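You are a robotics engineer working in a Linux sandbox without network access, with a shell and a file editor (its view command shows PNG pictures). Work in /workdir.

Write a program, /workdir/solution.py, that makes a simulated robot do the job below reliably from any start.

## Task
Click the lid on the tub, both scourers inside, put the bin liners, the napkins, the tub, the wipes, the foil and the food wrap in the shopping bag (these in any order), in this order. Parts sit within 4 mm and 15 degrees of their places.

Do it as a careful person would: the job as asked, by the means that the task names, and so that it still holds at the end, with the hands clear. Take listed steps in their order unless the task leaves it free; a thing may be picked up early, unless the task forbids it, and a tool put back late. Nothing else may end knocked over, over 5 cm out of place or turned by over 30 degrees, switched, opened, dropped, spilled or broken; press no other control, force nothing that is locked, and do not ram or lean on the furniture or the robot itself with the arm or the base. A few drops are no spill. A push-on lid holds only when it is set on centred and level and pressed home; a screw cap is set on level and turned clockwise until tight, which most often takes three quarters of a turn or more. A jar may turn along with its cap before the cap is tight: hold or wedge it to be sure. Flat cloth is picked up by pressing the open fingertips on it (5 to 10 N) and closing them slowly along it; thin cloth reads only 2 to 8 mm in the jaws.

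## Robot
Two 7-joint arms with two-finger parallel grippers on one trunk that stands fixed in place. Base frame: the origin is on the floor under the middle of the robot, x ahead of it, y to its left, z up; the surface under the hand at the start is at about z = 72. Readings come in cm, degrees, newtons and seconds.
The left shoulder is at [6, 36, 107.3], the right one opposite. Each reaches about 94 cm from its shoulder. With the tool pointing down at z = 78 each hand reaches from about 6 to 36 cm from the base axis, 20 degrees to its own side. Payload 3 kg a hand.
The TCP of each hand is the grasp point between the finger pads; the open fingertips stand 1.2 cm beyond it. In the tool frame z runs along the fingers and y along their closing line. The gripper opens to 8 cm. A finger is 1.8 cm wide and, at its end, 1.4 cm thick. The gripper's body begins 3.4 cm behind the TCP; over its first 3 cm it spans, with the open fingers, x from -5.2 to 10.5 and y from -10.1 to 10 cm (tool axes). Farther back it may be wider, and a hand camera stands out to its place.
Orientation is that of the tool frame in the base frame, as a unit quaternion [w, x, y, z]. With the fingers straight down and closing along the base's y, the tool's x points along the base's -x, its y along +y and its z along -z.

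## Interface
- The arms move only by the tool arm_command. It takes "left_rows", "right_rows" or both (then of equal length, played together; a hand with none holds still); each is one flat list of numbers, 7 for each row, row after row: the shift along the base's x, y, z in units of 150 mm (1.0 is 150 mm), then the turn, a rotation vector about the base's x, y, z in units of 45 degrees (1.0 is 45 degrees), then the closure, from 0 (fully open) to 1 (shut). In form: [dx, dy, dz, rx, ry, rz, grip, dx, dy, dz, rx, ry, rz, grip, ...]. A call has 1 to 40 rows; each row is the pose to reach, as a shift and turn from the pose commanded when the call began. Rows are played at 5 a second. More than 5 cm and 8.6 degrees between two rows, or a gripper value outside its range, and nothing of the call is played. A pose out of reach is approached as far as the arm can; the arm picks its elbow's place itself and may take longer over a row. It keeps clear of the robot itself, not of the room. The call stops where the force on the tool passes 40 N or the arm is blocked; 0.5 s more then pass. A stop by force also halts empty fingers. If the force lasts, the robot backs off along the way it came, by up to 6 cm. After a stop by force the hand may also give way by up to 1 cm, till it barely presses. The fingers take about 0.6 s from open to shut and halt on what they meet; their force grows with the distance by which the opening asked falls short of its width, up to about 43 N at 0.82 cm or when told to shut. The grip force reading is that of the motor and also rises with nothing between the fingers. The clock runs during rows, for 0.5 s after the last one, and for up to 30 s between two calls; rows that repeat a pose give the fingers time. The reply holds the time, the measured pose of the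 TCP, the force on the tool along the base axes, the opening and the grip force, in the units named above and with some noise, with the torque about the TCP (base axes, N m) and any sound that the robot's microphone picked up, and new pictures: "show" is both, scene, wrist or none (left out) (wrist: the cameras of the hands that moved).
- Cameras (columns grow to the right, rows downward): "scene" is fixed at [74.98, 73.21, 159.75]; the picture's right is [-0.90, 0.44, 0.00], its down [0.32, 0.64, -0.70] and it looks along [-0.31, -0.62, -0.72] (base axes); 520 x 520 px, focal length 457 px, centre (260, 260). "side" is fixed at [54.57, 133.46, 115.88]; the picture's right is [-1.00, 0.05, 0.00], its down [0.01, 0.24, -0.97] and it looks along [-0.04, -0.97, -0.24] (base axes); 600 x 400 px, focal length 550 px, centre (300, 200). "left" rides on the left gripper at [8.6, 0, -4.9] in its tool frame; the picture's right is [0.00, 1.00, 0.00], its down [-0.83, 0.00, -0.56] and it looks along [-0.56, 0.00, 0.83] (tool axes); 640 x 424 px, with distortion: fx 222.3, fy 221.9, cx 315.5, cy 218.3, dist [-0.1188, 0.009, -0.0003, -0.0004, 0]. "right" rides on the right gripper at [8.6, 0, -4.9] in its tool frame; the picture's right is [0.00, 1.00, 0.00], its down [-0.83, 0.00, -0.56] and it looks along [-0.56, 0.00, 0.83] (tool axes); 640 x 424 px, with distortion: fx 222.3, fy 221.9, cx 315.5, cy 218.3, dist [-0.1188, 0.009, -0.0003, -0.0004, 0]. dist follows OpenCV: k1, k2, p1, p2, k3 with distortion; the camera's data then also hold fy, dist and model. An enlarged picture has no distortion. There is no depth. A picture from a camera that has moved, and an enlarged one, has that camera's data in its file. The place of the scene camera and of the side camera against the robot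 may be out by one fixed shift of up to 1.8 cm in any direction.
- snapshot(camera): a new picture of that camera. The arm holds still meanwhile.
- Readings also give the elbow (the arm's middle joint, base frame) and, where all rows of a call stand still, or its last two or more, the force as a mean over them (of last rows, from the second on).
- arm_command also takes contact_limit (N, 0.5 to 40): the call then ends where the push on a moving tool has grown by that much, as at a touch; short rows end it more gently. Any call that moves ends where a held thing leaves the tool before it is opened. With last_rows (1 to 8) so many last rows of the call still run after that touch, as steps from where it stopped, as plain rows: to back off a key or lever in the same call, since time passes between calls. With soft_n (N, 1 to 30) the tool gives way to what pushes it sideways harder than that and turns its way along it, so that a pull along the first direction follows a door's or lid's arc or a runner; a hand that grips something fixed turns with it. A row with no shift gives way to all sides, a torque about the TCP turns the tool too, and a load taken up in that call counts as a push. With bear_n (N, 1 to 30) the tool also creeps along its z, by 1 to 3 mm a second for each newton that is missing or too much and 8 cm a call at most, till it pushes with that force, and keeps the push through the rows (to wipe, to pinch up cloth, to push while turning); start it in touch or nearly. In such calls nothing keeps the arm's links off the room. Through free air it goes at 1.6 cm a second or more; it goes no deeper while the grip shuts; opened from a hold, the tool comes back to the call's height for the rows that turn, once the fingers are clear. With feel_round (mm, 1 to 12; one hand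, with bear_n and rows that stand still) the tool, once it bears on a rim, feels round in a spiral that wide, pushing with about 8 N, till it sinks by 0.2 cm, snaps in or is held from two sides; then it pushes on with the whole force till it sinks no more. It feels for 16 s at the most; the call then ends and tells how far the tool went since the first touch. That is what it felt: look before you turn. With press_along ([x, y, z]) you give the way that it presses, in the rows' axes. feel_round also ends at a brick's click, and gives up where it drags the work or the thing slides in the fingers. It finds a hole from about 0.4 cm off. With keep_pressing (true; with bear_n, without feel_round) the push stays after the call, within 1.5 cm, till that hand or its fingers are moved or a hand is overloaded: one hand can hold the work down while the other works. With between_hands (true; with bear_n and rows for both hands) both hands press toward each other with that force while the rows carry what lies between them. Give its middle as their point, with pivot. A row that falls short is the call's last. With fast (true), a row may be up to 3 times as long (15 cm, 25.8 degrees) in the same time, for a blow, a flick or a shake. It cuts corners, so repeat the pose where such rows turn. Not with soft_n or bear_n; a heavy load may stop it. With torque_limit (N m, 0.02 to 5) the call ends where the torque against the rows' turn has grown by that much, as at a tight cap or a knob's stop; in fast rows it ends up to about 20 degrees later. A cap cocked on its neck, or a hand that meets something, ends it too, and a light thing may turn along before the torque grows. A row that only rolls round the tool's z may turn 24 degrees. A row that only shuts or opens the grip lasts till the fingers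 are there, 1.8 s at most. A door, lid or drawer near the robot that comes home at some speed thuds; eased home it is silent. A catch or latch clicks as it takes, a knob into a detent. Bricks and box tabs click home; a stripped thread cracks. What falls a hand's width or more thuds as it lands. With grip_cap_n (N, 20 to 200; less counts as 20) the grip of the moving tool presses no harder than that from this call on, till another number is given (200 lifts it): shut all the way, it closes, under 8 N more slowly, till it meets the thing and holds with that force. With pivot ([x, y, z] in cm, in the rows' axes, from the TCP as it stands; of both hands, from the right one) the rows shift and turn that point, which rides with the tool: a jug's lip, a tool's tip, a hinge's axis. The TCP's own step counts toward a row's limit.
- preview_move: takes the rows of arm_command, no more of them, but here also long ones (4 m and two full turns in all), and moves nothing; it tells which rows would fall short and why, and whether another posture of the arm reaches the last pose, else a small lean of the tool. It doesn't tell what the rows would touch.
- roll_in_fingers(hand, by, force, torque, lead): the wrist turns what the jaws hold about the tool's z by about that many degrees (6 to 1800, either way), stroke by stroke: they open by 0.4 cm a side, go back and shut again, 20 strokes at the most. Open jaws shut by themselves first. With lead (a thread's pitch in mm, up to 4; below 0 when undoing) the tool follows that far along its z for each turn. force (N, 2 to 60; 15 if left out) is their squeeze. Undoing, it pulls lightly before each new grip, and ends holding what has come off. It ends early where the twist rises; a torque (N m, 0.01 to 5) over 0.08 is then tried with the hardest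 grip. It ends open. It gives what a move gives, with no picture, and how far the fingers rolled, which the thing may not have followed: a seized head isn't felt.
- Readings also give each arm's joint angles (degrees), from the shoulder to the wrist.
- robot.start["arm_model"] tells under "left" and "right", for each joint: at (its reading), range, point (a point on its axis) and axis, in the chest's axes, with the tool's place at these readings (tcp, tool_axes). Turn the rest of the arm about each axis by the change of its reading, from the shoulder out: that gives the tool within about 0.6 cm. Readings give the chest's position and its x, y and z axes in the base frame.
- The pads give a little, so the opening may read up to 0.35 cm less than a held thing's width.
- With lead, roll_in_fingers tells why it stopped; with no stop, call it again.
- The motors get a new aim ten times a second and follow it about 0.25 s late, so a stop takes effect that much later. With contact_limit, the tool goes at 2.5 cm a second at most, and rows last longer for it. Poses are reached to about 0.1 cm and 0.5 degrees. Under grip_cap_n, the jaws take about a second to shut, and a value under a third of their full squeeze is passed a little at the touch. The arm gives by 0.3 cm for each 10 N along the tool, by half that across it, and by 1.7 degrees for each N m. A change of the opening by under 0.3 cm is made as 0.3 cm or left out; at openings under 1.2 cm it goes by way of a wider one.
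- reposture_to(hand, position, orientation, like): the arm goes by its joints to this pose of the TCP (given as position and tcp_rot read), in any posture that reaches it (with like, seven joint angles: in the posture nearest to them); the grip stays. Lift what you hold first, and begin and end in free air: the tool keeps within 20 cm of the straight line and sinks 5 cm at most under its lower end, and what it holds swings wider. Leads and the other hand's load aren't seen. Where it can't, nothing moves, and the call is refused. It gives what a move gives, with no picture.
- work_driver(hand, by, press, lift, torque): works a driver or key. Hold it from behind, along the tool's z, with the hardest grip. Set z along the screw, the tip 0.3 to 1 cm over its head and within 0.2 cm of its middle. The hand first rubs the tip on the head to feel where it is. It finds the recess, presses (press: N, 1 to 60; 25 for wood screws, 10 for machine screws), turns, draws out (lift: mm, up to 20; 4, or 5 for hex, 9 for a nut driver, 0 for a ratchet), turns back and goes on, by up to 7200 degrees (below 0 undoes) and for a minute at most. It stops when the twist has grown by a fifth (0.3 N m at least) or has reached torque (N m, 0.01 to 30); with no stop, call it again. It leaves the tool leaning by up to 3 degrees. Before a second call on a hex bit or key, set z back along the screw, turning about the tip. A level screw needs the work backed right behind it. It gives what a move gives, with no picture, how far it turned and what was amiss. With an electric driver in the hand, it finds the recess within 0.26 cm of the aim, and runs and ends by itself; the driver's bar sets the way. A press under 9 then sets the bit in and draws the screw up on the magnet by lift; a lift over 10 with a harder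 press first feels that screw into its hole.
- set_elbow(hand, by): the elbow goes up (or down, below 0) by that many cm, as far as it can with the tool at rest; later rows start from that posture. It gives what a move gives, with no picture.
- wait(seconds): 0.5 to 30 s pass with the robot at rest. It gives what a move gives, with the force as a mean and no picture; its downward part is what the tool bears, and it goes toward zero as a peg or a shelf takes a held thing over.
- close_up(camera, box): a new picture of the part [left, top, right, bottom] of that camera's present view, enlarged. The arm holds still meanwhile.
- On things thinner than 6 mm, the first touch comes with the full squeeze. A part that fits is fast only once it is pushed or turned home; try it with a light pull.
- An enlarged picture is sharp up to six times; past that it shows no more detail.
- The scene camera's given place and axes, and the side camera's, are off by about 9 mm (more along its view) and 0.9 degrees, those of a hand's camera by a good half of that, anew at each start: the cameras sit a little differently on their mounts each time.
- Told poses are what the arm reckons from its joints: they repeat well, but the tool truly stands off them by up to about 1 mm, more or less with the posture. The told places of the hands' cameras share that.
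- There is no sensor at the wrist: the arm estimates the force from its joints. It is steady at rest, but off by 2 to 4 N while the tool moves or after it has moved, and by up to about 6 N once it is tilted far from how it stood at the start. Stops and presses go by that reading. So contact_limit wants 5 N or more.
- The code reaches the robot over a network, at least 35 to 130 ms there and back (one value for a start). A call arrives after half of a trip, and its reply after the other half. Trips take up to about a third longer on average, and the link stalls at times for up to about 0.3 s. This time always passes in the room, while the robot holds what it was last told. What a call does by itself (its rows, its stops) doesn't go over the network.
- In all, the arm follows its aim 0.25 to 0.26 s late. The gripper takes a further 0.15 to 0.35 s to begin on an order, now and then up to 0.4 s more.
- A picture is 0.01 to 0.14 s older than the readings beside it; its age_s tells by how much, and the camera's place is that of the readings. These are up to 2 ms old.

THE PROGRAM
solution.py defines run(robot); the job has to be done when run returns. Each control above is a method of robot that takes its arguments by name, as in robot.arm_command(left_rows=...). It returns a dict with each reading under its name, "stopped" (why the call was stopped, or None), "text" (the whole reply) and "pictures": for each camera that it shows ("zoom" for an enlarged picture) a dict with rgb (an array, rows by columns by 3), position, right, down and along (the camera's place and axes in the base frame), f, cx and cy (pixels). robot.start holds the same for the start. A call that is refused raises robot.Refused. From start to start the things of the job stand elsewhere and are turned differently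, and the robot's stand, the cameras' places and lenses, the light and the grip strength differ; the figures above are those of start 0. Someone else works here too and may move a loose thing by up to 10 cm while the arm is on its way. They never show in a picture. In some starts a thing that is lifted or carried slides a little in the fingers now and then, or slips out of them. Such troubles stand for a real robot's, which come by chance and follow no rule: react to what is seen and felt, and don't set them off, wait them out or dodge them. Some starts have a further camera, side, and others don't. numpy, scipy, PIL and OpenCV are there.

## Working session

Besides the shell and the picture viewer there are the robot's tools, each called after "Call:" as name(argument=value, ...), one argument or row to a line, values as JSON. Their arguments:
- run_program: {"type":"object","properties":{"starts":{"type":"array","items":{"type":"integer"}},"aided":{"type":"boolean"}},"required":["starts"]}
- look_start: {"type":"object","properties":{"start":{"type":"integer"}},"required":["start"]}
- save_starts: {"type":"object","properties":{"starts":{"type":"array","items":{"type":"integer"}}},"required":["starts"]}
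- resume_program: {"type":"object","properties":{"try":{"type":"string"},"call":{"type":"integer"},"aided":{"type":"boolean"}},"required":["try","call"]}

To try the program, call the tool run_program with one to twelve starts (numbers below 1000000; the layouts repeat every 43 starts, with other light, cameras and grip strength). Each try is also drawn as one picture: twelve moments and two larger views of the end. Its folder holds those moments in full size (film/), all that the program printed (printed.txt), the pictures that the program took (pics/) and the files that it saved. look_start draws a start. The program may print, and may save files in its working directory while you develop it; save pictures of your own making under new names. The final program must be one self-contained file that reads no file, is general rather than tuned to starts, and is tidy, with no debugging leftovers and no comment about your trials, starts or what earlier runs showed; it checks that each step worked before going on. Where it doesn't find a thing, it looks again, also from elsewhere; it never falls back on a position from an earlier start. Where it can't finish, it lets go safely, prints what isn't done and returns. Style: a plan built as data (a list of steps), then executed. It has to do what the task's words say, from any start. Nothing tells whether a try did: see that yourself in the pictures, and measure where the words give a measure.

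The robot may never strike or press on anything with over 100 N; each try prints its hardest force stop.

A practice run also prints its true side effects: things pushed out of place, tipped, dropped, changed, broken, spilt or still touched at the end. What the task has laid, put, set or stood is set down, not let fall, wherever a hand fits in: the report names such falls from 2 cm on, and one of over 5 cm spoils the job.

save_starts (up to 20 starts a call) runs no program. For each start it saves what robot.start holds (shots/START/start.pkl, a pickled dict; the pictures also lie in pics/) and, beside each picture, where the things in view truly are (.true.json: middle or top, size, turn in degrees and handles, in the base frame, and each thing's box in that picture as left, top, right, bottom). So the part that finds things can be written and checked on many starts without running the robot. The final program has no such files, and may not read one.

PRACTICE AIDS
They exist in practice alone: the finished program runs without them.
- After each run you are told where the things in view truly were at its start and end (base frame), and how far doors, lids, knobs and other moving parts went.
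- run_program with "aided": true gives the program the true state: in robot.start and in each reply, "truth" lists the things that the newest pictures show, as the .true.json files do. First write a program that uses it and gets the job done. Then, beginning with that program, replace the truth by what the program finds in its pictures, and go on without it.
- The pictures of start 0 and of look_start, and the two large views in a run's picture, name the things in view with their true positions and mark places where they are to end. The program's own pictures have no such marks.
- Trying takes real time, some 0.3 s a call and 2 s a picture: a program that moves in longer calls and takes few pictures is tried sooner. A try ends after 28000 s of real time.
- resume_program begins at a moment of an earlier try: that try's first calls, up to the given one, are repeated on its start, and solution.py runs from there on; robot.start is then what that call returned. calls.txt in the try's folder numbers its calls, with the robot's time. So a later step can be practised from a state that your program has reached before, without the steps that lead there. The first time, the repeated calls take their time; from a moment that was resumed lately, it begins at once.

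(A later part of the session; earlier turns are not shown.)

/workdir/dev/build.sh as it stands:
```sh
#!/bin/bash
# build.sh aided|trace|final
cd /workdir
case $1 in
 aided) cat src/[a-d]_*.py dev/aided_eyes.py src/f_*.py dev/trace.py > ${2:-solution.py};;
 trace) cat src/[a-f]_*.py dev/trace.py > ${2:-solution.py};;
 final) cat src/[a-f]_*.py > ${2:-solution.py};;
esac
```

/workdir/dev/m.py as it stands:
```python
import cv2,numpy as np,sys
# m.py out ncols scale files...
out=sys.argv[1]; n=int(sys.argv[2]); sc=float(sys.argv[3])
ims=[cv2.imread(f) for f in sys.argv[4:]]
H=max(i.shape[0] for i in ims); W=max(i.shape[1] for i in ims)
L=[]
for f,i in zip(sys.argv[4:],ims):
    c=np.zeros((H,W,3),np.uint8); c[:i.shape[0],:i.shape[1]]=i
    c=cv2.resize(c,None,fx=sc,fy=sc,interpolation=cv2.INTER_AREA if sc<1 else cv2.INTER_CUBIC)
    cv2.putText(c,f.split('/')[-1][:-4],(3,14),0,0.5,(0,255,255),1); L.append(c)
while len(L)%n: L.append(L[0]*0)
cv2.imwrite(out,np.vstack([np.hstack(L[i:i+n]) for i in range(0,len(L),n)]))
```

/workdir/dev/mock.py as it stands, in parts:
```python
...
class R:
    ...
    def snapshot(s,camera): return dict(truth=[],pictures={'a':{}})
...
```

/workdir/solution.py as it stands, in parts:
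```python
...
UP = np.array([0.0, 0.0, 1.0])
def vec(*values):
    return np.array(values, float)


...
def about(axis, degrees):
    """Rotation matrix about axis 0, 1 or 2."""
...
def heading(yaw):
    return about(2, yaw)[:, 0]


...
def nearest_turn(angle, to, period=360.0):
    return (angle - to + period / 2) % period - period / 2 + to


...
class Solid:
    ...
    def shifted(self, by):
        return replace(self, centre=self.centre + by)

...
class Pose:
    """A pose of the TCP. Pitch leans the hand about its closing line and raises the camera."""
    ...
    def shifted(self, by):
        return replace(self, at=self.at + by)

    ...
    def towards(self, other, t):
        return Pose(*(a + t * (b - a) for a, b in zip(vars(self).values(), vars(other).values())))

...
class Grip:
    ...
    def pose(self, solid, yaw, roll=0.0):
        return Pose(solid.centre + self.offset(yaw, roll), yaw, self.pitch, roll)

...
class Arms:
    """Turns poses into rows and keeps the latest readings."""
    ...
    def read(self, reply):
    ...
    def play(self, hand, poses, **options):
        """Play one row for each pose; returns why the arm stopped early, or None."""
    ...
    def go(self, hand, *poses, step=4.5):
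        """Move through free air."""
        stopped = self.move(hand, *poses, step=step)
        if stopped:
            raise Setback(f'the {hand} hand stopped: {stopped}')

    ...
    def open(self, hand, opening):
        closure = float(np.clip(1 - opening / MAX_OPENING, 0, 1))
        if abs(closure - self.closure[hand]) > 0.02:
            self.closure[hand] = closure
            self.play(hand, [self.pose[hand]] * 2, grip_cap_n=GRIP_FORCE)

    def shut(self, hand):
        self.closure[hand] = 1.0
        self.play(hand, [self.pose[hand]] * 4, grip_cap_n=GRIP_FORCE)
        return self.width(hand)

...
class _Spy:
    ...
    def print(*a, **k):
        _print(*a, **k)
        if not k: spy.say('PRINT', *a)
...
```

```bash
cd /workdir; for s in 1 8; do echo "--- $s"; sed -n "/===== click_lid/,/===== fold/p" runs/014_start$s/log.txt | grep -E 'heard|contact_limit|ff [12]'| cut -c1-170;  sed -n "/put_in_bag \['closed/,/put_in_bag \['nap/p" runs/014_start$s/log.txt | grep -v preview | cut -c1-210 | head -24; done; echo; grep -B7 -A12 'left the tool' runs/014_start14/log.txt | cut -c1-200 | head -40
```

```text
--- 1
#90 t=114.4 l 12 [35.74, 13.34, 74.14] F [0.0, -1.3, 0.7] w 8.0 ff 0.1 {'contact_limit': 8}
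#91 t=116.6 l 4 [35.74, 13.35, 74.14] F [0.0, -1.3, 0.7] w 5.8 ff 17.3 
#94 t=121.2 l 4 [35.67, 13.49, 75.65] F [0.2, -0.3, -0.2] w 5.8 ff 17.5 
#95 t=122.8 l 5 [35.91, 14.25, 75.76] F [0.7, -2.2, -0.1] w 5.8 ff 17.3 
#100 t=132.1 l 19 [35.88, 14.24, 77.53] F [-0.9, 0.5, 4.2] w 3.13 ff 0.0 {'contact_limit': 24} heard: snap stopped in row 14 (left hand): the force on the tool changed by
#207 t=284.8 ===== put_in_bag ['closed tub']
#208 t=284.8 transfer 0.2s closed tub right c0.9 [35.8 13.9 75.5] y81 p0 r0 o8.0 0.0 step[0. 0.]
#209 t=287.4 r 8 [35.81, 13.83, 97.93] F [-0.9, -0.2, -0.4] w 4.9 ff 0.0 
#210 t=288.9 r 2 [35.79, 13.84, 97.92] F [-0.7, 0.2, 0.4] w 8.0 ff 0.0 
#211 t=288.9 shot 30 right
#212 t=288.9 transfer 0.0s closed tub right c0.8 [35.8 13.9 75.5] y81 p0 r0 o8.0 0.0 step[0. 0.]
#213 t=290.9 r 6 [35.82, 13.94, 82.71] F [-0.3, 0.5, 0.2] w 8.0 ff 0.2 
#214 t=290.9 shot 31 right
#215 t=290.9 transfer 0.0s closed tub right c0.7 [35.8 13.9 75.5] y81 p0 r0 o8.0 0.0 step[0. 0.]
#216 t=292.0 r 1 [35.79, 13.88, 82.72] F [-0.7, 0.7, 0.1] w 8.0 ff 0.0 
#217 t=293.2 r 3 [35.77, 13.91, 79.1] F [-0.7, -0.7, 0.7] w 8.0 ff 0.1 
#218 t=296.2 r 12 [35.79, 13.93, 75.48] F [-0.2, -1.1, 1.1] w 8.0 ff 0.2 {'contact_limit': 8}
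#219 t=298.4 r 4 [35.82, 13.94, 75.49] F [-1.2, 0.5, -0.2] w 5.8 ff 17.3 
#220 t=300.2 r 6 [35.82, 13.78, 82.71] F [-1.7, 0.0, -1.7] w 5.8 ff 17.7 
#221 t=300.2 placement 0.0s closed tub right c0.4 [ 38.7 -18.4  80.1] y157 p0 r0 o6.5 0.0 step[0.9 1.3]
#222 t=302.1 r 6 [35.71, 13.99, 97.97] F [-0.2, -0.9, -0.5] w 5.8 ff 17.7 
#223 t=305.1 r 12 [39.64, -17.12, 97.99] F [-0.7, 0.9, 0.1] w 5.8 ff 17.1  heard: pop, thud, thud
#224 t=305.1 shot 32 right
#225 t=305.1 placement 0.0s closed tub right c0.2 [ 38.7 -18.4  80.1] y157 p0 r0 o6.5 0.0 step[0.9 1.3]
#226 t=306.1 r 1 [39.65, -17.09, 97.99] F [-0.2, 1.0, -0.2] w 5.8 ff 17.6 
#227 t=308.7 r 10 [38.66, -18.41, 81.36] F [-0.2, 1.0, 0.2] w 5.8 ff 17.5 
#228 t=310.5 r 6 [38.68, -18.31, 80.22] F [-0.3, 0.1, 0.5] w 5.8 ff 16.8 {'contact_limit': 8}
#229 t=311.9 r 2 [38.68, -18.32, 80.22] F [-0.2, 0.1, 0.7] w 6.51 ff 0.0 
#230 t=313.1 r 3 [38.72, -18.37, 82.1] F [-0.2, 0.5, -0.7] w 6.51 ff 0.1 
--- 8
#84 t=102.9 l 12 [43.81, 28.51, 74.13] F [0.6, -0.3, 2.3] w 8.0 ff 0.1 {'contact_limit': 8}
#85 t=105.5 l 4 [43.81, 28.51, 74.13] F [0.7, -0.4, 2.5] w 5.83 ff 19.4 
#88 t=109.7 l 4 [43.81, 28.48, 75.68] F [-0.1, -1.0, 0.3] w 5.8 ff 19.0 
#89 t=111.3 l 5 [44.72, 28.51, 75.77] F [-0.4, -0.3, 0.5] w 5.8 ff 20.0 
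#94 t=121.1 l 19 [44.78, 28.49, 77.52] F [0.1, 0.7, 3.5] w 3.0 ff 0.1 {'contact_limit': 24} heard: snap stopped in row 15 (left hand): the force on the tool changed by as
#196 t=276.8 ===== put_in_bag ['closed tub']
#197 t=276.8 transfer 0.2s closed tub right c0.7 [44.3 28.5 75.5] y180 p0 r0 o8.0 0.0 step[0. 0.]
#198 t=279.4 r 8 [44.36, 28.46, 98.03] F [0.9, 1.4, -1.1] w 4.9 ff 0.1 
#199 t=280.8 r 2 [44.36, 28.46, 98.02] F [0.5, 1.5, -0.6] w 8.0 ff 0.1 
#200 t=280.8 shot 28 right
#201 t=280.8 transfer 0.0s closed tub right c0.6 [44.3 28.5 75.5] y180 p0 r0 o8.0 0.0 step[0. 0.]
#202 t=282.8 r 6 [44.36, 28.52, 82.72] F [1.0, 2.0, 0.3] w 8.0 ff 0.0 
#203 t=282.8 shot 29 right
#204 t=282.8 transfer 0.0s closed tub right c0.5 [44.3 28.5 75.5] y180 p0 r0 o8.0 0.0 step[0. 0.]
#205 t=283.8 r 1 [44.25, 28.57, 82.73] F [1.4, 1.8, -0.8] w 8.0 ff 0.1 
#206 t=285.0 r 3 [44.3, 28.47, 79.05] F [1.3, -0.5, 0.1] w 8.0 ff 0.1 
#207 t=288.0 r 12 [44.3, 28.5, 75.54] F [0.9, 0.5, 0.9] w 8.0 ff 0.1 {'contact_limit': 8}
#208 t=290.4 r 4 [44.3, 28.5, 75.54] F [0.9, 0.6, 0.7] w 5.8 ff 19.6 
#209 t=292.2 r 6 [44.3, 28.41, 82.65] F [1.1, 1.1, -1.2] w 5.8 ff 19.2 
#210 t=292.2 placement 0.0s closed tub right c0.3 [43.7 -3.4 80.1] y157 p0 r0 o6.5 0.0 step[0.9 1.3]
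#211 t=294.1 r 6 [44.27, 28.53, 98.07] F [3.9, 2.9, -1.8] w 5.8 ff 19.6 
#212 t=296.3 r 8 [44.66, -2.02, 97.94] F [2.5, 0.3, 0.7] w 5.8 ff 19.6  heard: pop, thud, thud
#213 t=296.3 shot 30 right
#214 t=296.3 placement 0.0s closed tub right c0.2 [43.7 -3.4 80.1] y157 p0 r0 o6.5 0.0 step[0.9 1.3]
#215 t=297.3 r 1 [44.56, -2.11, 98.0] F [2.1, 0.8, -0.1] w 5.8 ff 20.2 
#216 t=299.9 r 10 [43.75, -3.38, 81.29] F [1.4, 1.7, 1.2] w 5.8 ff 19.8 
#217 t=301.7 r 6 [43.64, -3.38, 80.13] F [1.8, 2.0, 1.1] w 5.8 ff 19.7 {'contact_limit': 8}
#218 t=303.1 r 2 [43.65, -3.38, 80.15] F [1.7, 1.9, 1.3] w 6.5 ff 0.1 
#219 t=304.3 r 3 [43.73, -3.46, 82.15] F [1.8, 2.4, -0.5] w 6.5 ff 0.1 

#256 t=359.4 shot 34 right
#257 t=359.4 transfer 0.0s foil right c1.5 [ 43.  -40.5  75.3] y-81 p0 r0 o6.8 0.0 step[0. 0.]
#258 t=360.6 r 1 [43.01, -40.52, 82.5] F [1.8, 2.2, -1.0] w 7.96 ff 0.0 
#259 t=362.0 r 2 [43.01, -40.54, 82.49] F [1.7, 1.7, -1.1] w 6.77 ff 0.0 
#260 t=363.2 r 3 [42.97, -40.4, 78.89] F [0.5, 0.8, 0.0] w 6.77 ff 0.0 
#261 t=366.2 r 12 [42.98, -40.53, 75.34] F [1.8, 1.9, 1.7] w 6.77 ff 0.0 {'contact_limit': 8}
#262 t=368.6 r 4 [42.97, -40.55, 75.35] F [1.6, 2.0, 1.7] w 4.13 ff 18.5 
#263 t=370.2 r 6 [43.05, -40.52, 81.85] F [-0.7, 3.1, -0.6] w 2.82 ff 0.0  stopped in row 6 (right hand): the held thing left the tool; the commanded pose is now the measured one
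#263 t=370.2 PRINT Setback: the right hand stopped: stopped in row 6 (right hand): the held thing left the tool; the commanded pose is now the measured one
#263 t=370.2 free_spots 0.8s foil ('left', 'right') 80
#264 t=370.2 placement 0.0s foil right c0.1 [ 45.  -42.   75.3] y-90 p0 r0 o6.8 0.0 step[0. 0.]
#265 t=372.3 r 3 [44.99, -41.97, 82.51] F [-1.4, 3.3, -0.8] w 0.0 ff 11.5 
#266 t=372.3 shot 35 right
#266 t=372.3 PRINT Setback: the foil slipped out
#267 t=374.0 r 2 [44.98, -41.96, 82.51] F [-1.3, 3.2, -0.9] w 7.99 ff 0.1 
#268 t=375.8 r 6 [45.05, -42.0, 98.03] F [0.5, 2.4, -0.2] w 7.99 ff 0.1 
#269 t=375.8 shot 36 right
#270 t=375.8 viewpoint 0.0s left [ 61.6  29.  112.1] y0 p0 r0
#271 t=379.4 r 14 [31.97, -48.01, 133.97] F [0.5, 2.0, -0.9] w 7.99 ff 0.1 
#272 t=382.2 l 11 [61.5, 28.98, 112.05] F [0.3, -0.6, -1.1] w 5.88 ff 0.0 
#273 t=382.2 shot 37 left
--
#340 t=479.8 transfer 0.1s napkins right c1.1 [ 72.3 -21.6  74.8] y27 p0 r0 o8.0 0.0 step[0. 0.]
#341 t=481.9 r 6 [72.35, -21.6, 82.0] F [1.1, 3.1, 0.5] w 8.01 ff 0.0 
#342 t=481.9 shot 48 right
#343 t=481.9 transfer 0.1s napkins right c1.0 [ 72.3 -21.6  74.8] y27 p0 r0 o8.0 0.0 step[0. 0.]
#344 t=483.0 r 1 [72.33, -21.64, 81.99] F [1.3, 3.0, 0.6] w 8.01 ff 0.0 
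#345 t=484.2 r 3 [72.2, -21.59, 78.4] F [-1.3, 1.1, 1.4] w 8.01 ff 0.0 
#346 t=487.2 r 12 [72.35, -21.52, 74.8] F [0.4, 3.3, 0.7] w 8.01 ff 0.0 {'contact_limit': 8}
#347 t=489.7 r 2 [72.35, -21.52, 74.8] F [0.4, 3.2, 0.9] w 4.33 ff 2.8  stopped in row 1 (right hand): the held thing left the tool; the commanded pose is now the measured one
#348 t=491.5 r 6 [72.28, -21.6, 81.95] F [0.4, 2.0, -0.3] w 4.32 ff 1.9 
#349 t=491.5 placement 0.0s napkins right c0.3 [55.8 -1.5 79.5] y0 p0 r0 o6.3 0.0 step[-1.2 -0.8]
#350 t=493.4 r 6 [72.27, -21.61, 98.05] F [-0.3, -0.7, -1.6] w 4.32 ff 2.8 
#351 t=495.4 r 7 [54.55, -2.23, 97.96] F [-0.6, 1.7, -0.9] w 4.32 ff 2.6 
#352 t=495.4 shot 49 right
#353 t=495.4 placement 0.0s napkins right c0.2 [55.8 -1.5 79.5] y0 p0 r0 o6.3 0.0 step[-1.2 -0.8]
#354 t=496.4 r 1 [54.6, -2.26, 98.0] F [-0.4, 2.3, 0.0] w 4.32 ff 3.0 
#355 t=499.2 r 11 [55.87, -1.51, 80.64] F [-0.2, 4.1, 0.7] w 4.32 ff 3.1 
#356 t=501.0 r 6 [55.81, -1.45, 79.57] F [0.7, 2.4, 0.9] w 4.32 ff 2.6 {'contact_limit': 8}
#357 t=502.4 r 2 [55.8, -1.46, 79.58] F [0.2, 2.3, 1.1] w 6.32 ff 0.1 
```

```bash
cd /workdir && cat > dev/x3.py <<'E'

def run(rb):
    A=Arms(rb); h='left'; A.working=h
    def tr():
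        r=rb.snapshot(camera=h); return {t['name']:t for t in r['truth']}
    def rel(T):
        t,l=T['tub'],T['tub lid']; d=(vec(*l['centre'])-t['centre'])@about(2,t['yaw'])
        return f"tubz {t['centre'][2]} d{d.round(2)} y{nearest_turn(l.get('yaw',t['yaw'])-t['yaw'],0,180):.0f} t{l.get('tilt')}"
    A.closure[h]=.5; A.open(h,8); T=tr()
    t=T['tub']; c=vec(*t['centre']); p=Pose(vec(c[0],c[1],75.5),nearest_turn(t['yaw'],A.pose[h].yaw,180))
    A.go(h,p.shifted(3.5*UP)); A.go(h,p,step=1); A.shut(h); p=p.shifted(6*UP); A.go(h,p,step=1)
    for step in (1,2,3,4.5,4.5):
        for name,q in (('along',p.shifted(14*heading(p.yaw+180*(heading(p.yaw)[1]<0)))),('across',p.shifted(14*heading(p.yaw+90))),('turn',replace(p,yaw=p.yaw+40)),('up',p.shifted(14*UP))):
            if name=='turn' and step<4: continue
            for r in (q,p):
                A.go(h,r,step=step)
                if A.sounds: print('POP',step,name,r is q,A.sounds); return
        print('ok',step,rel(tr()))
E
dev/build.sh aided && cat dev/x3.py >> solution.py;  grep -B3 -A3 'left the tool' runs/014_start1/log.txt | cut -c1-200 | head -20; grep -c 'left the tool' runs/014*/log.txt
```

```text
#243 t=324.4 r 3 [60.89, -35.15, 78.39] F [-0.4, 0.9, 0.7] w 8.0 ff 0.1 
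#244 t=327.4 r 12 [60.92, -35.01, 74.76] F [-0.6, 0.6, 0.9] w 8.0 ff 0.1 {'contact_limit': 8}
#245 t=329.8 r 2 [60.92, -35.02, 74.77] F [-0.6, 0.7, 1.0] w 4.42 ff 2.6 
#246 t=331.5 r 6 [60.88, -35.13, 81.5] F [-0.9, 1.3, -1.3] w 4.42 ff 2.4  stopped in row 6 (right hand): the held thing left the tool; the commanded pose is now the measured one
#246 t=331.5 PRINT Setback: the right hand stopped: stopped in row 6 (right hand): the held thing left the tool; the commanded pose is now the measured one
#246 t=331.5 free_spots 1.0s napkins ('left', 'right') 80
#247 t=331.5 placement 0.1s napkins right c0.1 [ 59.  -36.   74.8] y180 p0 r0 o8.0 0.0 step[0. 0.]
#248 t=333.5 r 1 [58.96, -35.98, 81.96] F [-0.9, 0.1, -0.4] w 4.42 ff 3.0 
runs/014_start1/log.txt:2
runs/014_start14/log.txt:3
runs/014_start17/log.txt:0
runs/014_start2/log.txt:0
runs/014_start4/log.txt:1
runs/014_start8/log.txt:1
runs/014_start9/log.txt:0
```

Call:
resume_program(
  try="012_start6",
  call=110,
  aided=true,
)

```text
start 6: the program ran to its end; ended at 273 s after 45 calls; force stops 0; side effects: wool lid is still touched; picture: runs/015_start6/film.png
truly, at the start (base frame, cm): tub middle [61.2, 35.8, 73.0], turned -105.0 degrees; steel scourer middle [49.5, 42.1, 73.7], turned 87.0 degrees; steel scourer middle [40.9, 20.8, 73.7], turned -34.0 degrees; tub lid middle [52.8, 21.4, 73.4], turned 94.0 degrees; bin liners middle [79.1, 16.4, 74.6], turned 157.0 degrees; shopping bag middle [52.4, -4.0, 79.2]; napkins middle [72.3, -30.3, 74.1], turned -130.0 degrees; wipes middle [69.3, -47.3, 73.6], turned -128.0 degrees; foil middle [41.6, -31.6, 74.1], turned -100.0 degrees; food wrap middle [50.7, -33.5, 74.1], turned 179.0 degrees
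truly, at the end (base frame, cm): tub middle [59.6, 37.0, 79.1], turned -107.0 degrees; steel scourer middle [60.4, 39.3, 80.1], turned 153.0 degrees; steel scourer middle [58.8, 34.6, 80.1], turned -75.0 degrees; tub lid middle [59.6, 37.0, 80.9], turned 73.0 degrees; bin liners middle [79.1, 16.4, 74.6], turned 157.0 degrees; shopping bag middle [52.4, -4.0, 79.2]; napkins middle [72.3, -30.3, 74.1], turned -130.0 degrees; wipes middle [69.3, -47.3, 73.6], turned -128.0 degrees; foil middle [41.6, -31.6, 74.1], turned -100.0 degrees; food wrap middle [50.7, -33.5, 74.1], turned 179.0 degrees
ok 1 tubz 79.1 d[0.  0.  1.8] y0 t0
ok 2 tubz 79.0 d[0.1  0.03 1.9 ] y0 t1
ok 3 tubz 79.2 d[0.  0.  1.8] y0 t0
ok 4.5 tubz 79.1 d[0.  0.  1.8] y0 t0
ok 4.5 tubz 79.1 d[ 0.03 -0.1   1.8 ] y0 t0
```

```bash
cd /workdir && cat > dev/x3.py <<'E'

def run(rb):
    A=Arms(rb); h='right'; A.working=h; A.closure[h]=1.
    def tr():
        r=rb.snapshot(camera=h); return {t['name']:t for t in r['truth']}
    def rel():
        r=rb.snapshot(camera='scene')
        return [(t['name'][:7],t['centre'],t.get('tilt')) for t in r['truth'] if t['name'][:3] in('tub','ste')]
    p=A.pose[h]; print(rel())
    for step in (1,2,3,4.5,4.5):
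        q=p.shifted(vec(0,12,0))
        for r in (q,p):
            A.go(h,r,step=step)
            if A.sounds: print('POP',step,r is q,A.sounds,A.reply['time']); return
        print('ok',step,A.reply['time'])
    print(rel())
    for i in range(12):
        A.go(h,A.pose[h].shifted(vec(0,-1.5,0)),step=1)
        if A.sounds: print('POP at',A.pose[h].at,A.sounds); return
E
dev/build.sh aided && cat dev/x3.py >> solution.py; python3 dev/m.py /tmp/m.png 2 1 runs/014_start8/pics/$(ls runs/014_start8/pics | grep png | sed -n 33p) runs/014_start8/pics/$(ls runs/014_start8/pics | grep png | sed -n 34p) runs/014_start8/pics/$(ls runs/014_start8/pics | grep png | sed -n 35p) runs/014_start8/pics/$(ls runs/014_start8/pics | grep png | tail -1)
```

```text
(no output)
```

View /tmp/m.png

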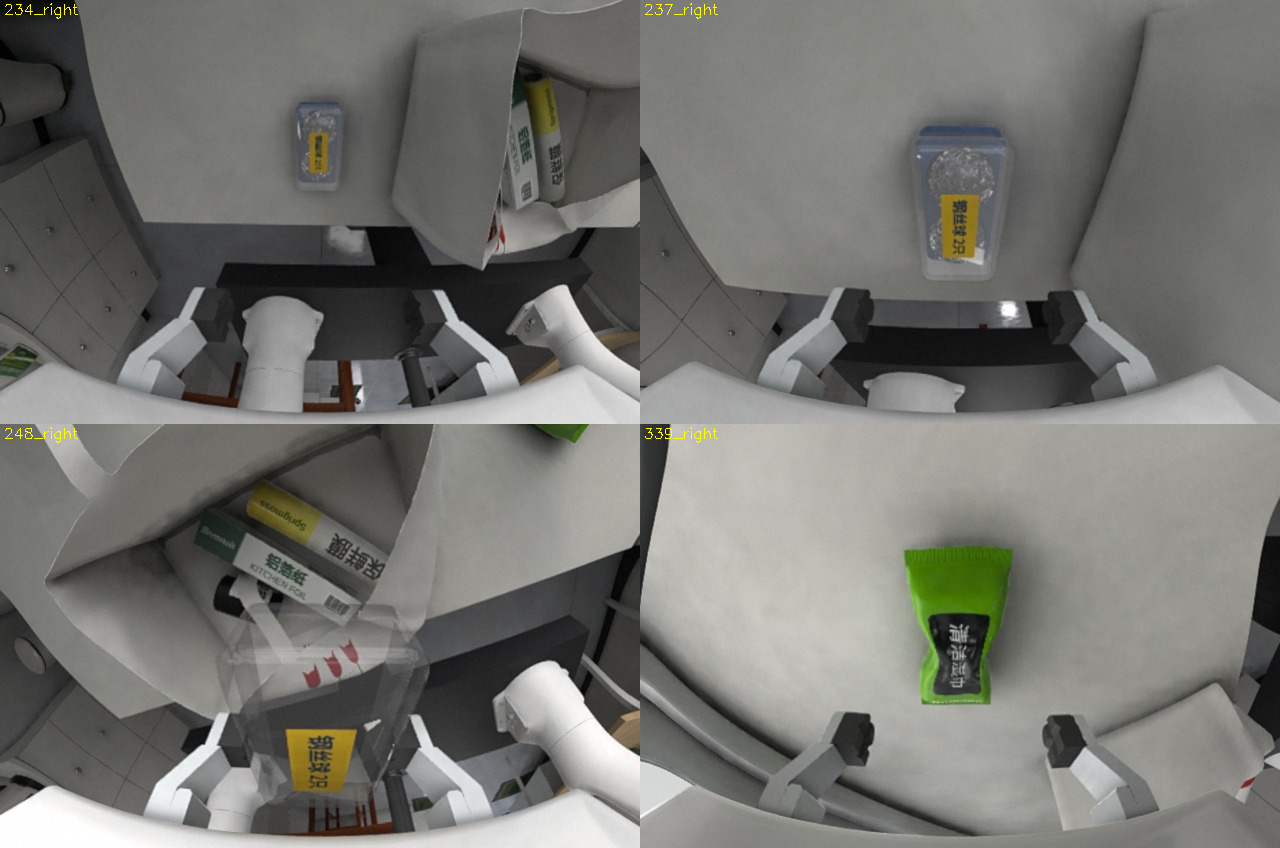

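Call:
resume_program(
  try="014_start8",
  call=211,
  aided=true,
)

```text
start 8: the program ran to its end; ended at 324 s after 24 calls; force stops 0; side effects: wool lid is still touched; picture: runs/016_start8/film.png
truly, at the start (base frame, cm): tub middle [43.8, 28.5, 73.0], turned -180.0 degrees; steel scourer middle [61.2, 23.3, 73.7], turned 29.0 degrees; steel scourer middle [33.4, 42.9, 73.7], turned -146.0 degrees; tub lid middle [50.0, 41.0, 73.4], turned -89.0 degrees; bin liners middle [63.7, 40.8, 74.6], turned -56.0 degrees; shopping bag middle [47.4, 1.0, 79.2]; napkins middle [73.8, -14.0, 74.1], turned 51.0 degrees; wipes middle [55.9, -36.6, 73.6], turned -34.0 degrees; foil middle [36.2, -40.2, 74.1], turned -85.0 degrees; food wrap middle [43.9, -29.5, 74.1], turned -177.0 degrees
truly, at the end (base frame, cm): tub middle [44.3, 10.6, 95.5], turned -180.0 degrees; steel scourer middle [46.8, 10.6, 96.6], turned 121.0 degrees; steel scourer middle [41.8, 10.5, 96.6], turned -146.0 degrees; tub lid middle [44.3, 10.6, 97.3], turned -180.0 degrees; bin liners middle [44.5, 8.2, 74.6], turned -46.0 degrees; shopping bag middle [47.3, 1.2, 78.0]; napkins middle [73.8, -14.0, 74.1], turned 51.0 degrees; wipes middle [55.9, -36.6, 73.6], turned -34.0 degrees; foil middle [46.8, 1.8, 74.3], turned -145.0 degrees; food wrap middle [47.3, -5.3, 74.1], turned -52.0 degrees
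[('tub', [44.3, 28.6, 95.5], 0), ('steel s', [46.7, 28.5, 96.6], 0), ('steel s', [41.9, 28.7, 96.6], 0), ('tub lid', [44.3, 28.6, 97.4], 0)]
ok 1 298.2
ok 2 301.2
ok 3 304.0
ok 4.5 306.6
ok 4.5 309.1
[('tub', [44.3, 28.6, 95.5], 0), ('steel s', [46.7, 28.5, 96.5], 0), ('steel s', [41.8, 28.5, 96.5], 0), ('tub lid', [44.3, 28.6, 97.3], 0)]
```

```bash
cd /workdir && cat > dev/x3.py <<'E'

def run(rb):
    A=Arms(rb); h='right'; A.working=h; A.closure[h]=1.
    def rel():
        r=rb.snapshot(camera='scene')
        return [(t['name'][:7],t['centre'],t.get('tilt')) for t in r['truth'] if t['name'][:3] in('tub','ste')]
    p=A.pose[h]; q=Pose(vec(44.6,-2.1,98),157.)
    for i in range(14):
        for r in (q,p):
            A.go(h,r,step=4.5)
            if A.sounds: print('POP',i,r is q,A.sounds,A.reply['time'],rel()); return
    print('none',rel())
E
dev/build.sh aided && cat dev/x3.py >> solution.py
```

```text
(no output)
```

Call:
resume_program(
  try="014_start8",
  call=211,
  aided=true,
)

```text
start 8: the program ran to its end; ended at 296 s after 2 calls; force stops 0; side effects: wool lid is still touched; picture: runs/017_start8/film.png
truly, at the start (base frame, cm): tub middle [43.8, 28.5, 73.0], turned -180.0 degrees; steel scourer middle [61.2, 23.3, 73.7], turned 29.0 degrees; steel scourer middle [33.4, 42.9, 73.7], turned -146.0 degrees; tub lid middle [50.0, 41.0, 73.4], turned -89.0 degrees; bin liners middle [63.7, 40.8, 74.6], turned -56.0 degrees; shopping bag middle [47.4, 1.0, 79.2]; napkins middle [73.8, -14.0, 74.1], turned 51.0 degrees; wipes middle [55.9, -36.6, 73.6], turned -34.0 degrees; foil middle [36.2, -40.2, 74.1], turned -85.0 degrees; food wrap middle [43.9, -29.5, 74.1], turned -177.0 degrees
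truly, at the end (base frame, cm): tub middle [44.4, 20.4, 73.0], turned 180.0 degrees; steel scourer middle [46.8, 20.6, 74.5], turned -150.0 degrees; steel scourer middle [41.8, 20.3, 74.5], turned 174.0 degrees; tub lid middle [44.6, -2.2, 97.3], turned 157.0 degrees; bin liners middle [44.5, 8.2, 74.6], turned -45.0 degrees; shopping bag middle [47.3, 1.2, 77.9]; napkins middle [73.8, -14.0, 74.1], turned 51.0 degrees; wipes middle [55.9, -36.6, 73.6], turned -34.0 degrees; foil middle [46.8, 1.8, 74.3], turned -145.0 degrees; food wrap middle [47.3, -5.3, 74.1], turned -52.0 degrees
POP 0 True ['pop'] 296.3 [('tub', [44.4, 20.4, 73.0], 0), ('steel s', [46.8, 20.6, 74.5], 138), ('steel s', [41.8, 20.3, 74.5], 44), ('tub lid', [44.6, -2.2, 97.3], 1)]
```

```bash
cd /workdir && cat > dev/x3.py <<'E'

def run(rb):
    A=Arms(rb); h='right'; A.working=h; A.closure[h]=1.
    p=A.pose[h]; q=Pose(vec(44.6,-2.1,98),157.)
    for name,r,step in [('half',q,2.2),('turn',replace(p,yaw=157),4.5),('3',q,3.),('3.6',q,3.6),('noturn',replace(q,yaw=p.yaw),4.5),('full',q,4.5)]:
        A.go(h,r,step=step); print(name,A.sounds,A.reply['right_joint angles'])
        if A.sounds: return
        A.go(h,p,step=2.2); print(' back',A.sounds,A.reply['right_joint angles'])
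        if A.sounds: return
E
dev/build.sh aided && cat dev/x3.py >> solution.py
```

```text
(no output)
```

Call:
resume_program(
  try="014_start8",
  call=211,
  aided=true,
)

```text
start 8: the program ran to its end; ended at 308 s after 5 calls; force stops 0; side effects: wool lid is still touched; picture: runs/018_start8/film.png
truly, at the start (base frame, cm): tub middle [43.8, 28.5, 73.0], turned -180.0 degrees; steel scourer middle [61.2, 23.3, 73.7], turned 29.0 degrees; steel scourer middle [33.4, 42.9, 73.7], turned -146.0 degrees; tub lid middle [50.0, 41.0, 73.4], turned -89.0 degrees; bin liners middle [63.7, 40.8, 74.6], turned -56.0 degrees; shopping bag middle [47.4, 1.0, 79.2]; napkins middle [73.8, -14.0, 74.1], turned 51.0 degrees; wipes middle [55.9, -36.6, 73.6], turned -34.0 degrees; foil middle [36.2, -40.2, 74.1], turned -85.0 degrees; food wrap middle [43.9, -29.5, 74.1], turned -177.0 degrees
truly, at the end (base frame, cm): tub middle [44.7, -2.2, 77.4], turned 156.0 degrees; steel scourer middle [46.9, -2.5, 79.9], turned 97.0 degrees; steel scourer middle [42.3, -1.1, 78.8], turned -169.0 degrees; tub lid middle [44.7, -2.1, 97.3], turned 157.0 degrees; bin liners middle [44.5, 8.3, 74.6], turned -46.0 degrees; shopping bag middle [47.3, 1.2, 78.0]; napkins middle [73.8, -14.0, 74.1], turned 51.0 degrees; wipes middle [55.9, -36.6, 73.6], turned -34.0 degrees; foil middle [46.8, 1.8, 74.2], turned -145.0 degrees; food wrap middle [47.4, -5.4, 74.2], turned -52.0 degrees
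half [] [62.7, 1.1, -21.4, 131.8, 0.6, 47.1, -115.8]
 back [] [66.9, 43.0, -11.5, 68.9, 8.8, 68.7, -125.0]
turn [] [70.5, 43.8, -16.9, 68.3, 12.0, 69.5, -103.2]
 back [] [67.1, 43.0, -11.9, 68.7, 9.1, 69.0, -125.1]
3 ['pop'] [62.5, 1.2, -21.3, 131.6, 0.7, 47.4, -116.3]
```

```bash
cd /workdir && cat > dev/x3.py <<'E'

def run(rb):
    A=Arms(rb); h='right'; A.working=h; A.closure[h]=1.
    p=A.pose[h]; q=Pose(vec(44.6,-2.1,98),157.)
    def glide(r,n):
        s=A.pose[h]; t=(np.arange(n)+1)/n
        A.play(h,[s.towards(r,u) for u in t*t*(3-2*t)])
    for n in (30,20,14):
        for i in range(5):
            for r in (q,p):
                glide(r,n)
                if A.sounds: print('POP',n,i,r is q,A.reply['time']); return
        print('ok',n)
E
dev/build.sh aided && cat dev/x3.py >> solution.py
```

```text
(no output)
```

Call:
resume_program(
  try="014_start8",
  call=211,
  aided=true,
)

```text
start 8: the program ran to its end; ended at 301 s after 1 calls; force stops 0; side effects: wool lid is still touched; picture: runs/019_start8/film.png
truly, at the start (base frame, cm): tub middle [43.8, 28.5, 73.0], turned -180.0 degrees; steel scourer middle [61.2, 23.3, 73.7], turned 29.0 degrees; steel scourer middle [33.4, 42.9, 73.7], turned -146.0 degrees; tub lid middle [50.0, 41.0, 73.4], turned -89.0 degrees; bin liners middle [63.7, 40.8, 74.6], turned -56.0 degrees; shopping bag middle [47.4, 1.0, 79.2]; napkins middle [73.8, -14.0, 74.1], turned 51.0 degrees; wipes middle [55.9, -36.6, 73.6], turned -34.0 degrees; foil middle [36.2, -40.2, 74.1], turned -85.0 degrees; food wrap middle [43.9, -29.5, 74.1], turned -177.0 degrees
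truly, at the end (base frame, cm): tub middle [44.6, 21.7, 73.0], turned 177.0 degrees; steel scourer middle [47.0, 21.6, 74.1], turned 109.0 degrees; steel scourer middle [42.1, 21.8, 74.5], turned -149.0 degrees; tub lid middle [44.7, -2.1, 97.3], turned 157.0 degrees; bin liners middle [44.5, 8.2, 74.6], turned -46.0 degrees; shopping bag middle [47.3, 1.2, 78.0]; napkins middle [73.8, -14.0, 74.1], turned 51.0 degrees; wipes middle [55.9, -36.6, 73.6], turned -34.0 degrees; foil middle [46.8, 1.8, 74.3], turned -145.0 degrees; food wrap middle [47.3, -5.3, 74.1], turned -52.0 degrees
POP 30 0 True 300.7
```

```bash
cd /workdir && cat > dev/x3.py <<'E'

def run(rb):
    A=Arms(rb); h='right'; A.working=h; A.closure[h]=1.
    p=A.pose[h]; q=Pose(vec(44.6,-2.1,98),157.)
    def rel():
        r=rb.snapshot(camera=h)
        return [(t['name'][:5],*t['centre'],t.get('yaw'),t.get('tilt')) for t in r['truth'] if t['name'][:3] in('tub','ste')]
    def glide(r,n):
        s=A.pose[h]; t=(np.arange(n)+1)/n
        A.play(h,[s.towards(r,u) for u in t*t*(3-2*t)])
    print(rel()); A.read(rb.wait(seconds=20)); print('wait',A.sounds,rel())
    for name,r0,n in (('shift',replace(q,yaw=p.yaw),20),('turn',replace(p,yaw=157),20)):
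        for i in range(4):
            for r in (r0,p):
                glide(r,n)
                if A.sounds: print('POP',name,i,r is r0,A.reply['time']); return
        print('ok',name,rel())
E
dev/build.sh aided && cat dev/x3.py >> solution.py
```

```text
(no output)
```

Call:
resume_program(
  try="014_start8",
  call=211,
  aided=true,
)

```text
start 8: the program ran to its end; ended at 389 s after 21 calls; force stops 0; side effects: wool lid is still touched; picture: runs/020_start8/film.png
truly, at the start (base frame, cm): tub middle [43.8, 28.5, 73.0], turned -180.0 degrees; steel scourer middle [61.2, 23.3, 73.7], turned 29.0 degrees; steel scourer middle [33.4, 42.9, 73.7], turned -146.0 degrees; tub lid middle [50.0, 41.0, 73.4], turned -89.0 degrees; bin liners middle [63.7, 40.8, 74.6], turned -56.0 degrees; shopping bag middle [47.4, 1.0, 79.2]; napkins middle [73.8, -14.0, 74.1], turned 51.0 degrees; wipes middle [55.9, -36.6, 73.6], turned -34.0 degrees; foil middle [36.2, -40.2, 74.1], turned -85.0 degrees; food wrap middle [43.9, -29.5, 74.1], turned -177.0 degrees
truly, at the end (base frame, cm): tub middle [44.3, 28.6, 95.6], turned 180.0 degrees; steel scourer middle [46.8, 28.4, 96.6], turned 119.0 degrees; steel scourer middle [41.9, 28.5, 96.6], turned -146.0 degrees; tub lid middle [44.3, 28.6, 97.4], turned -180.0 degrees; shopping bag middle [47.3, 1.2, 78.0]; napkins middle [73.8, -14.0, 74.1], turned 51.0 degrees; wipes middle [55.9, -36.6, 73.6], turned -34.0 degrees; foil middle [46.8, 1.8, 74.3], turned -145.0 degrees; food wrap middle [47.3, -5.3, 74.1], turned -52.0 degrees
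[('tub', 44.3, 28.6, 95.5, -180.0, 0), ('steel', 46.7, 28.5, 96.6, 119.0, 0), ('steel', 41.9, 28.7, 96.6, -146.0, 0), ('tub l', 44.3, 28.6, 97.4, -180.0, 0)]
wait [] [('tub', 44.3, 28.6, 95.5, -180.0, 0), ('steel', 46.7, 28.5, 96.6, 119.0, 0), ('steel', 41.9, 28.7, 96.6, -146.0, 0), ('tub l', 44.3, 28.6, 97.3, -180.0, 0)]
ok shift [('tub', 44.3, 28.5, 95.5, -180.0, 0), ('steel', 46.8, 28.4, 96.6, 119.0, 0), ('steel', 41.9, 28.6, 96.6, -146.0, 0), ('tub l', 44.3, 28.5, 97.4, -180.0, 0)]
ok turn [('tub', 44.3, 28.6, 95.6, 180.0, 0), ('steel', 46.8, 28.4, 96.6, 119.0, 0), ('steel', 41.9, 28.5, 96.6, -146.0, 0), ('tub l', 44.3, 28.6, 97.4, -180.0, 0)]
```

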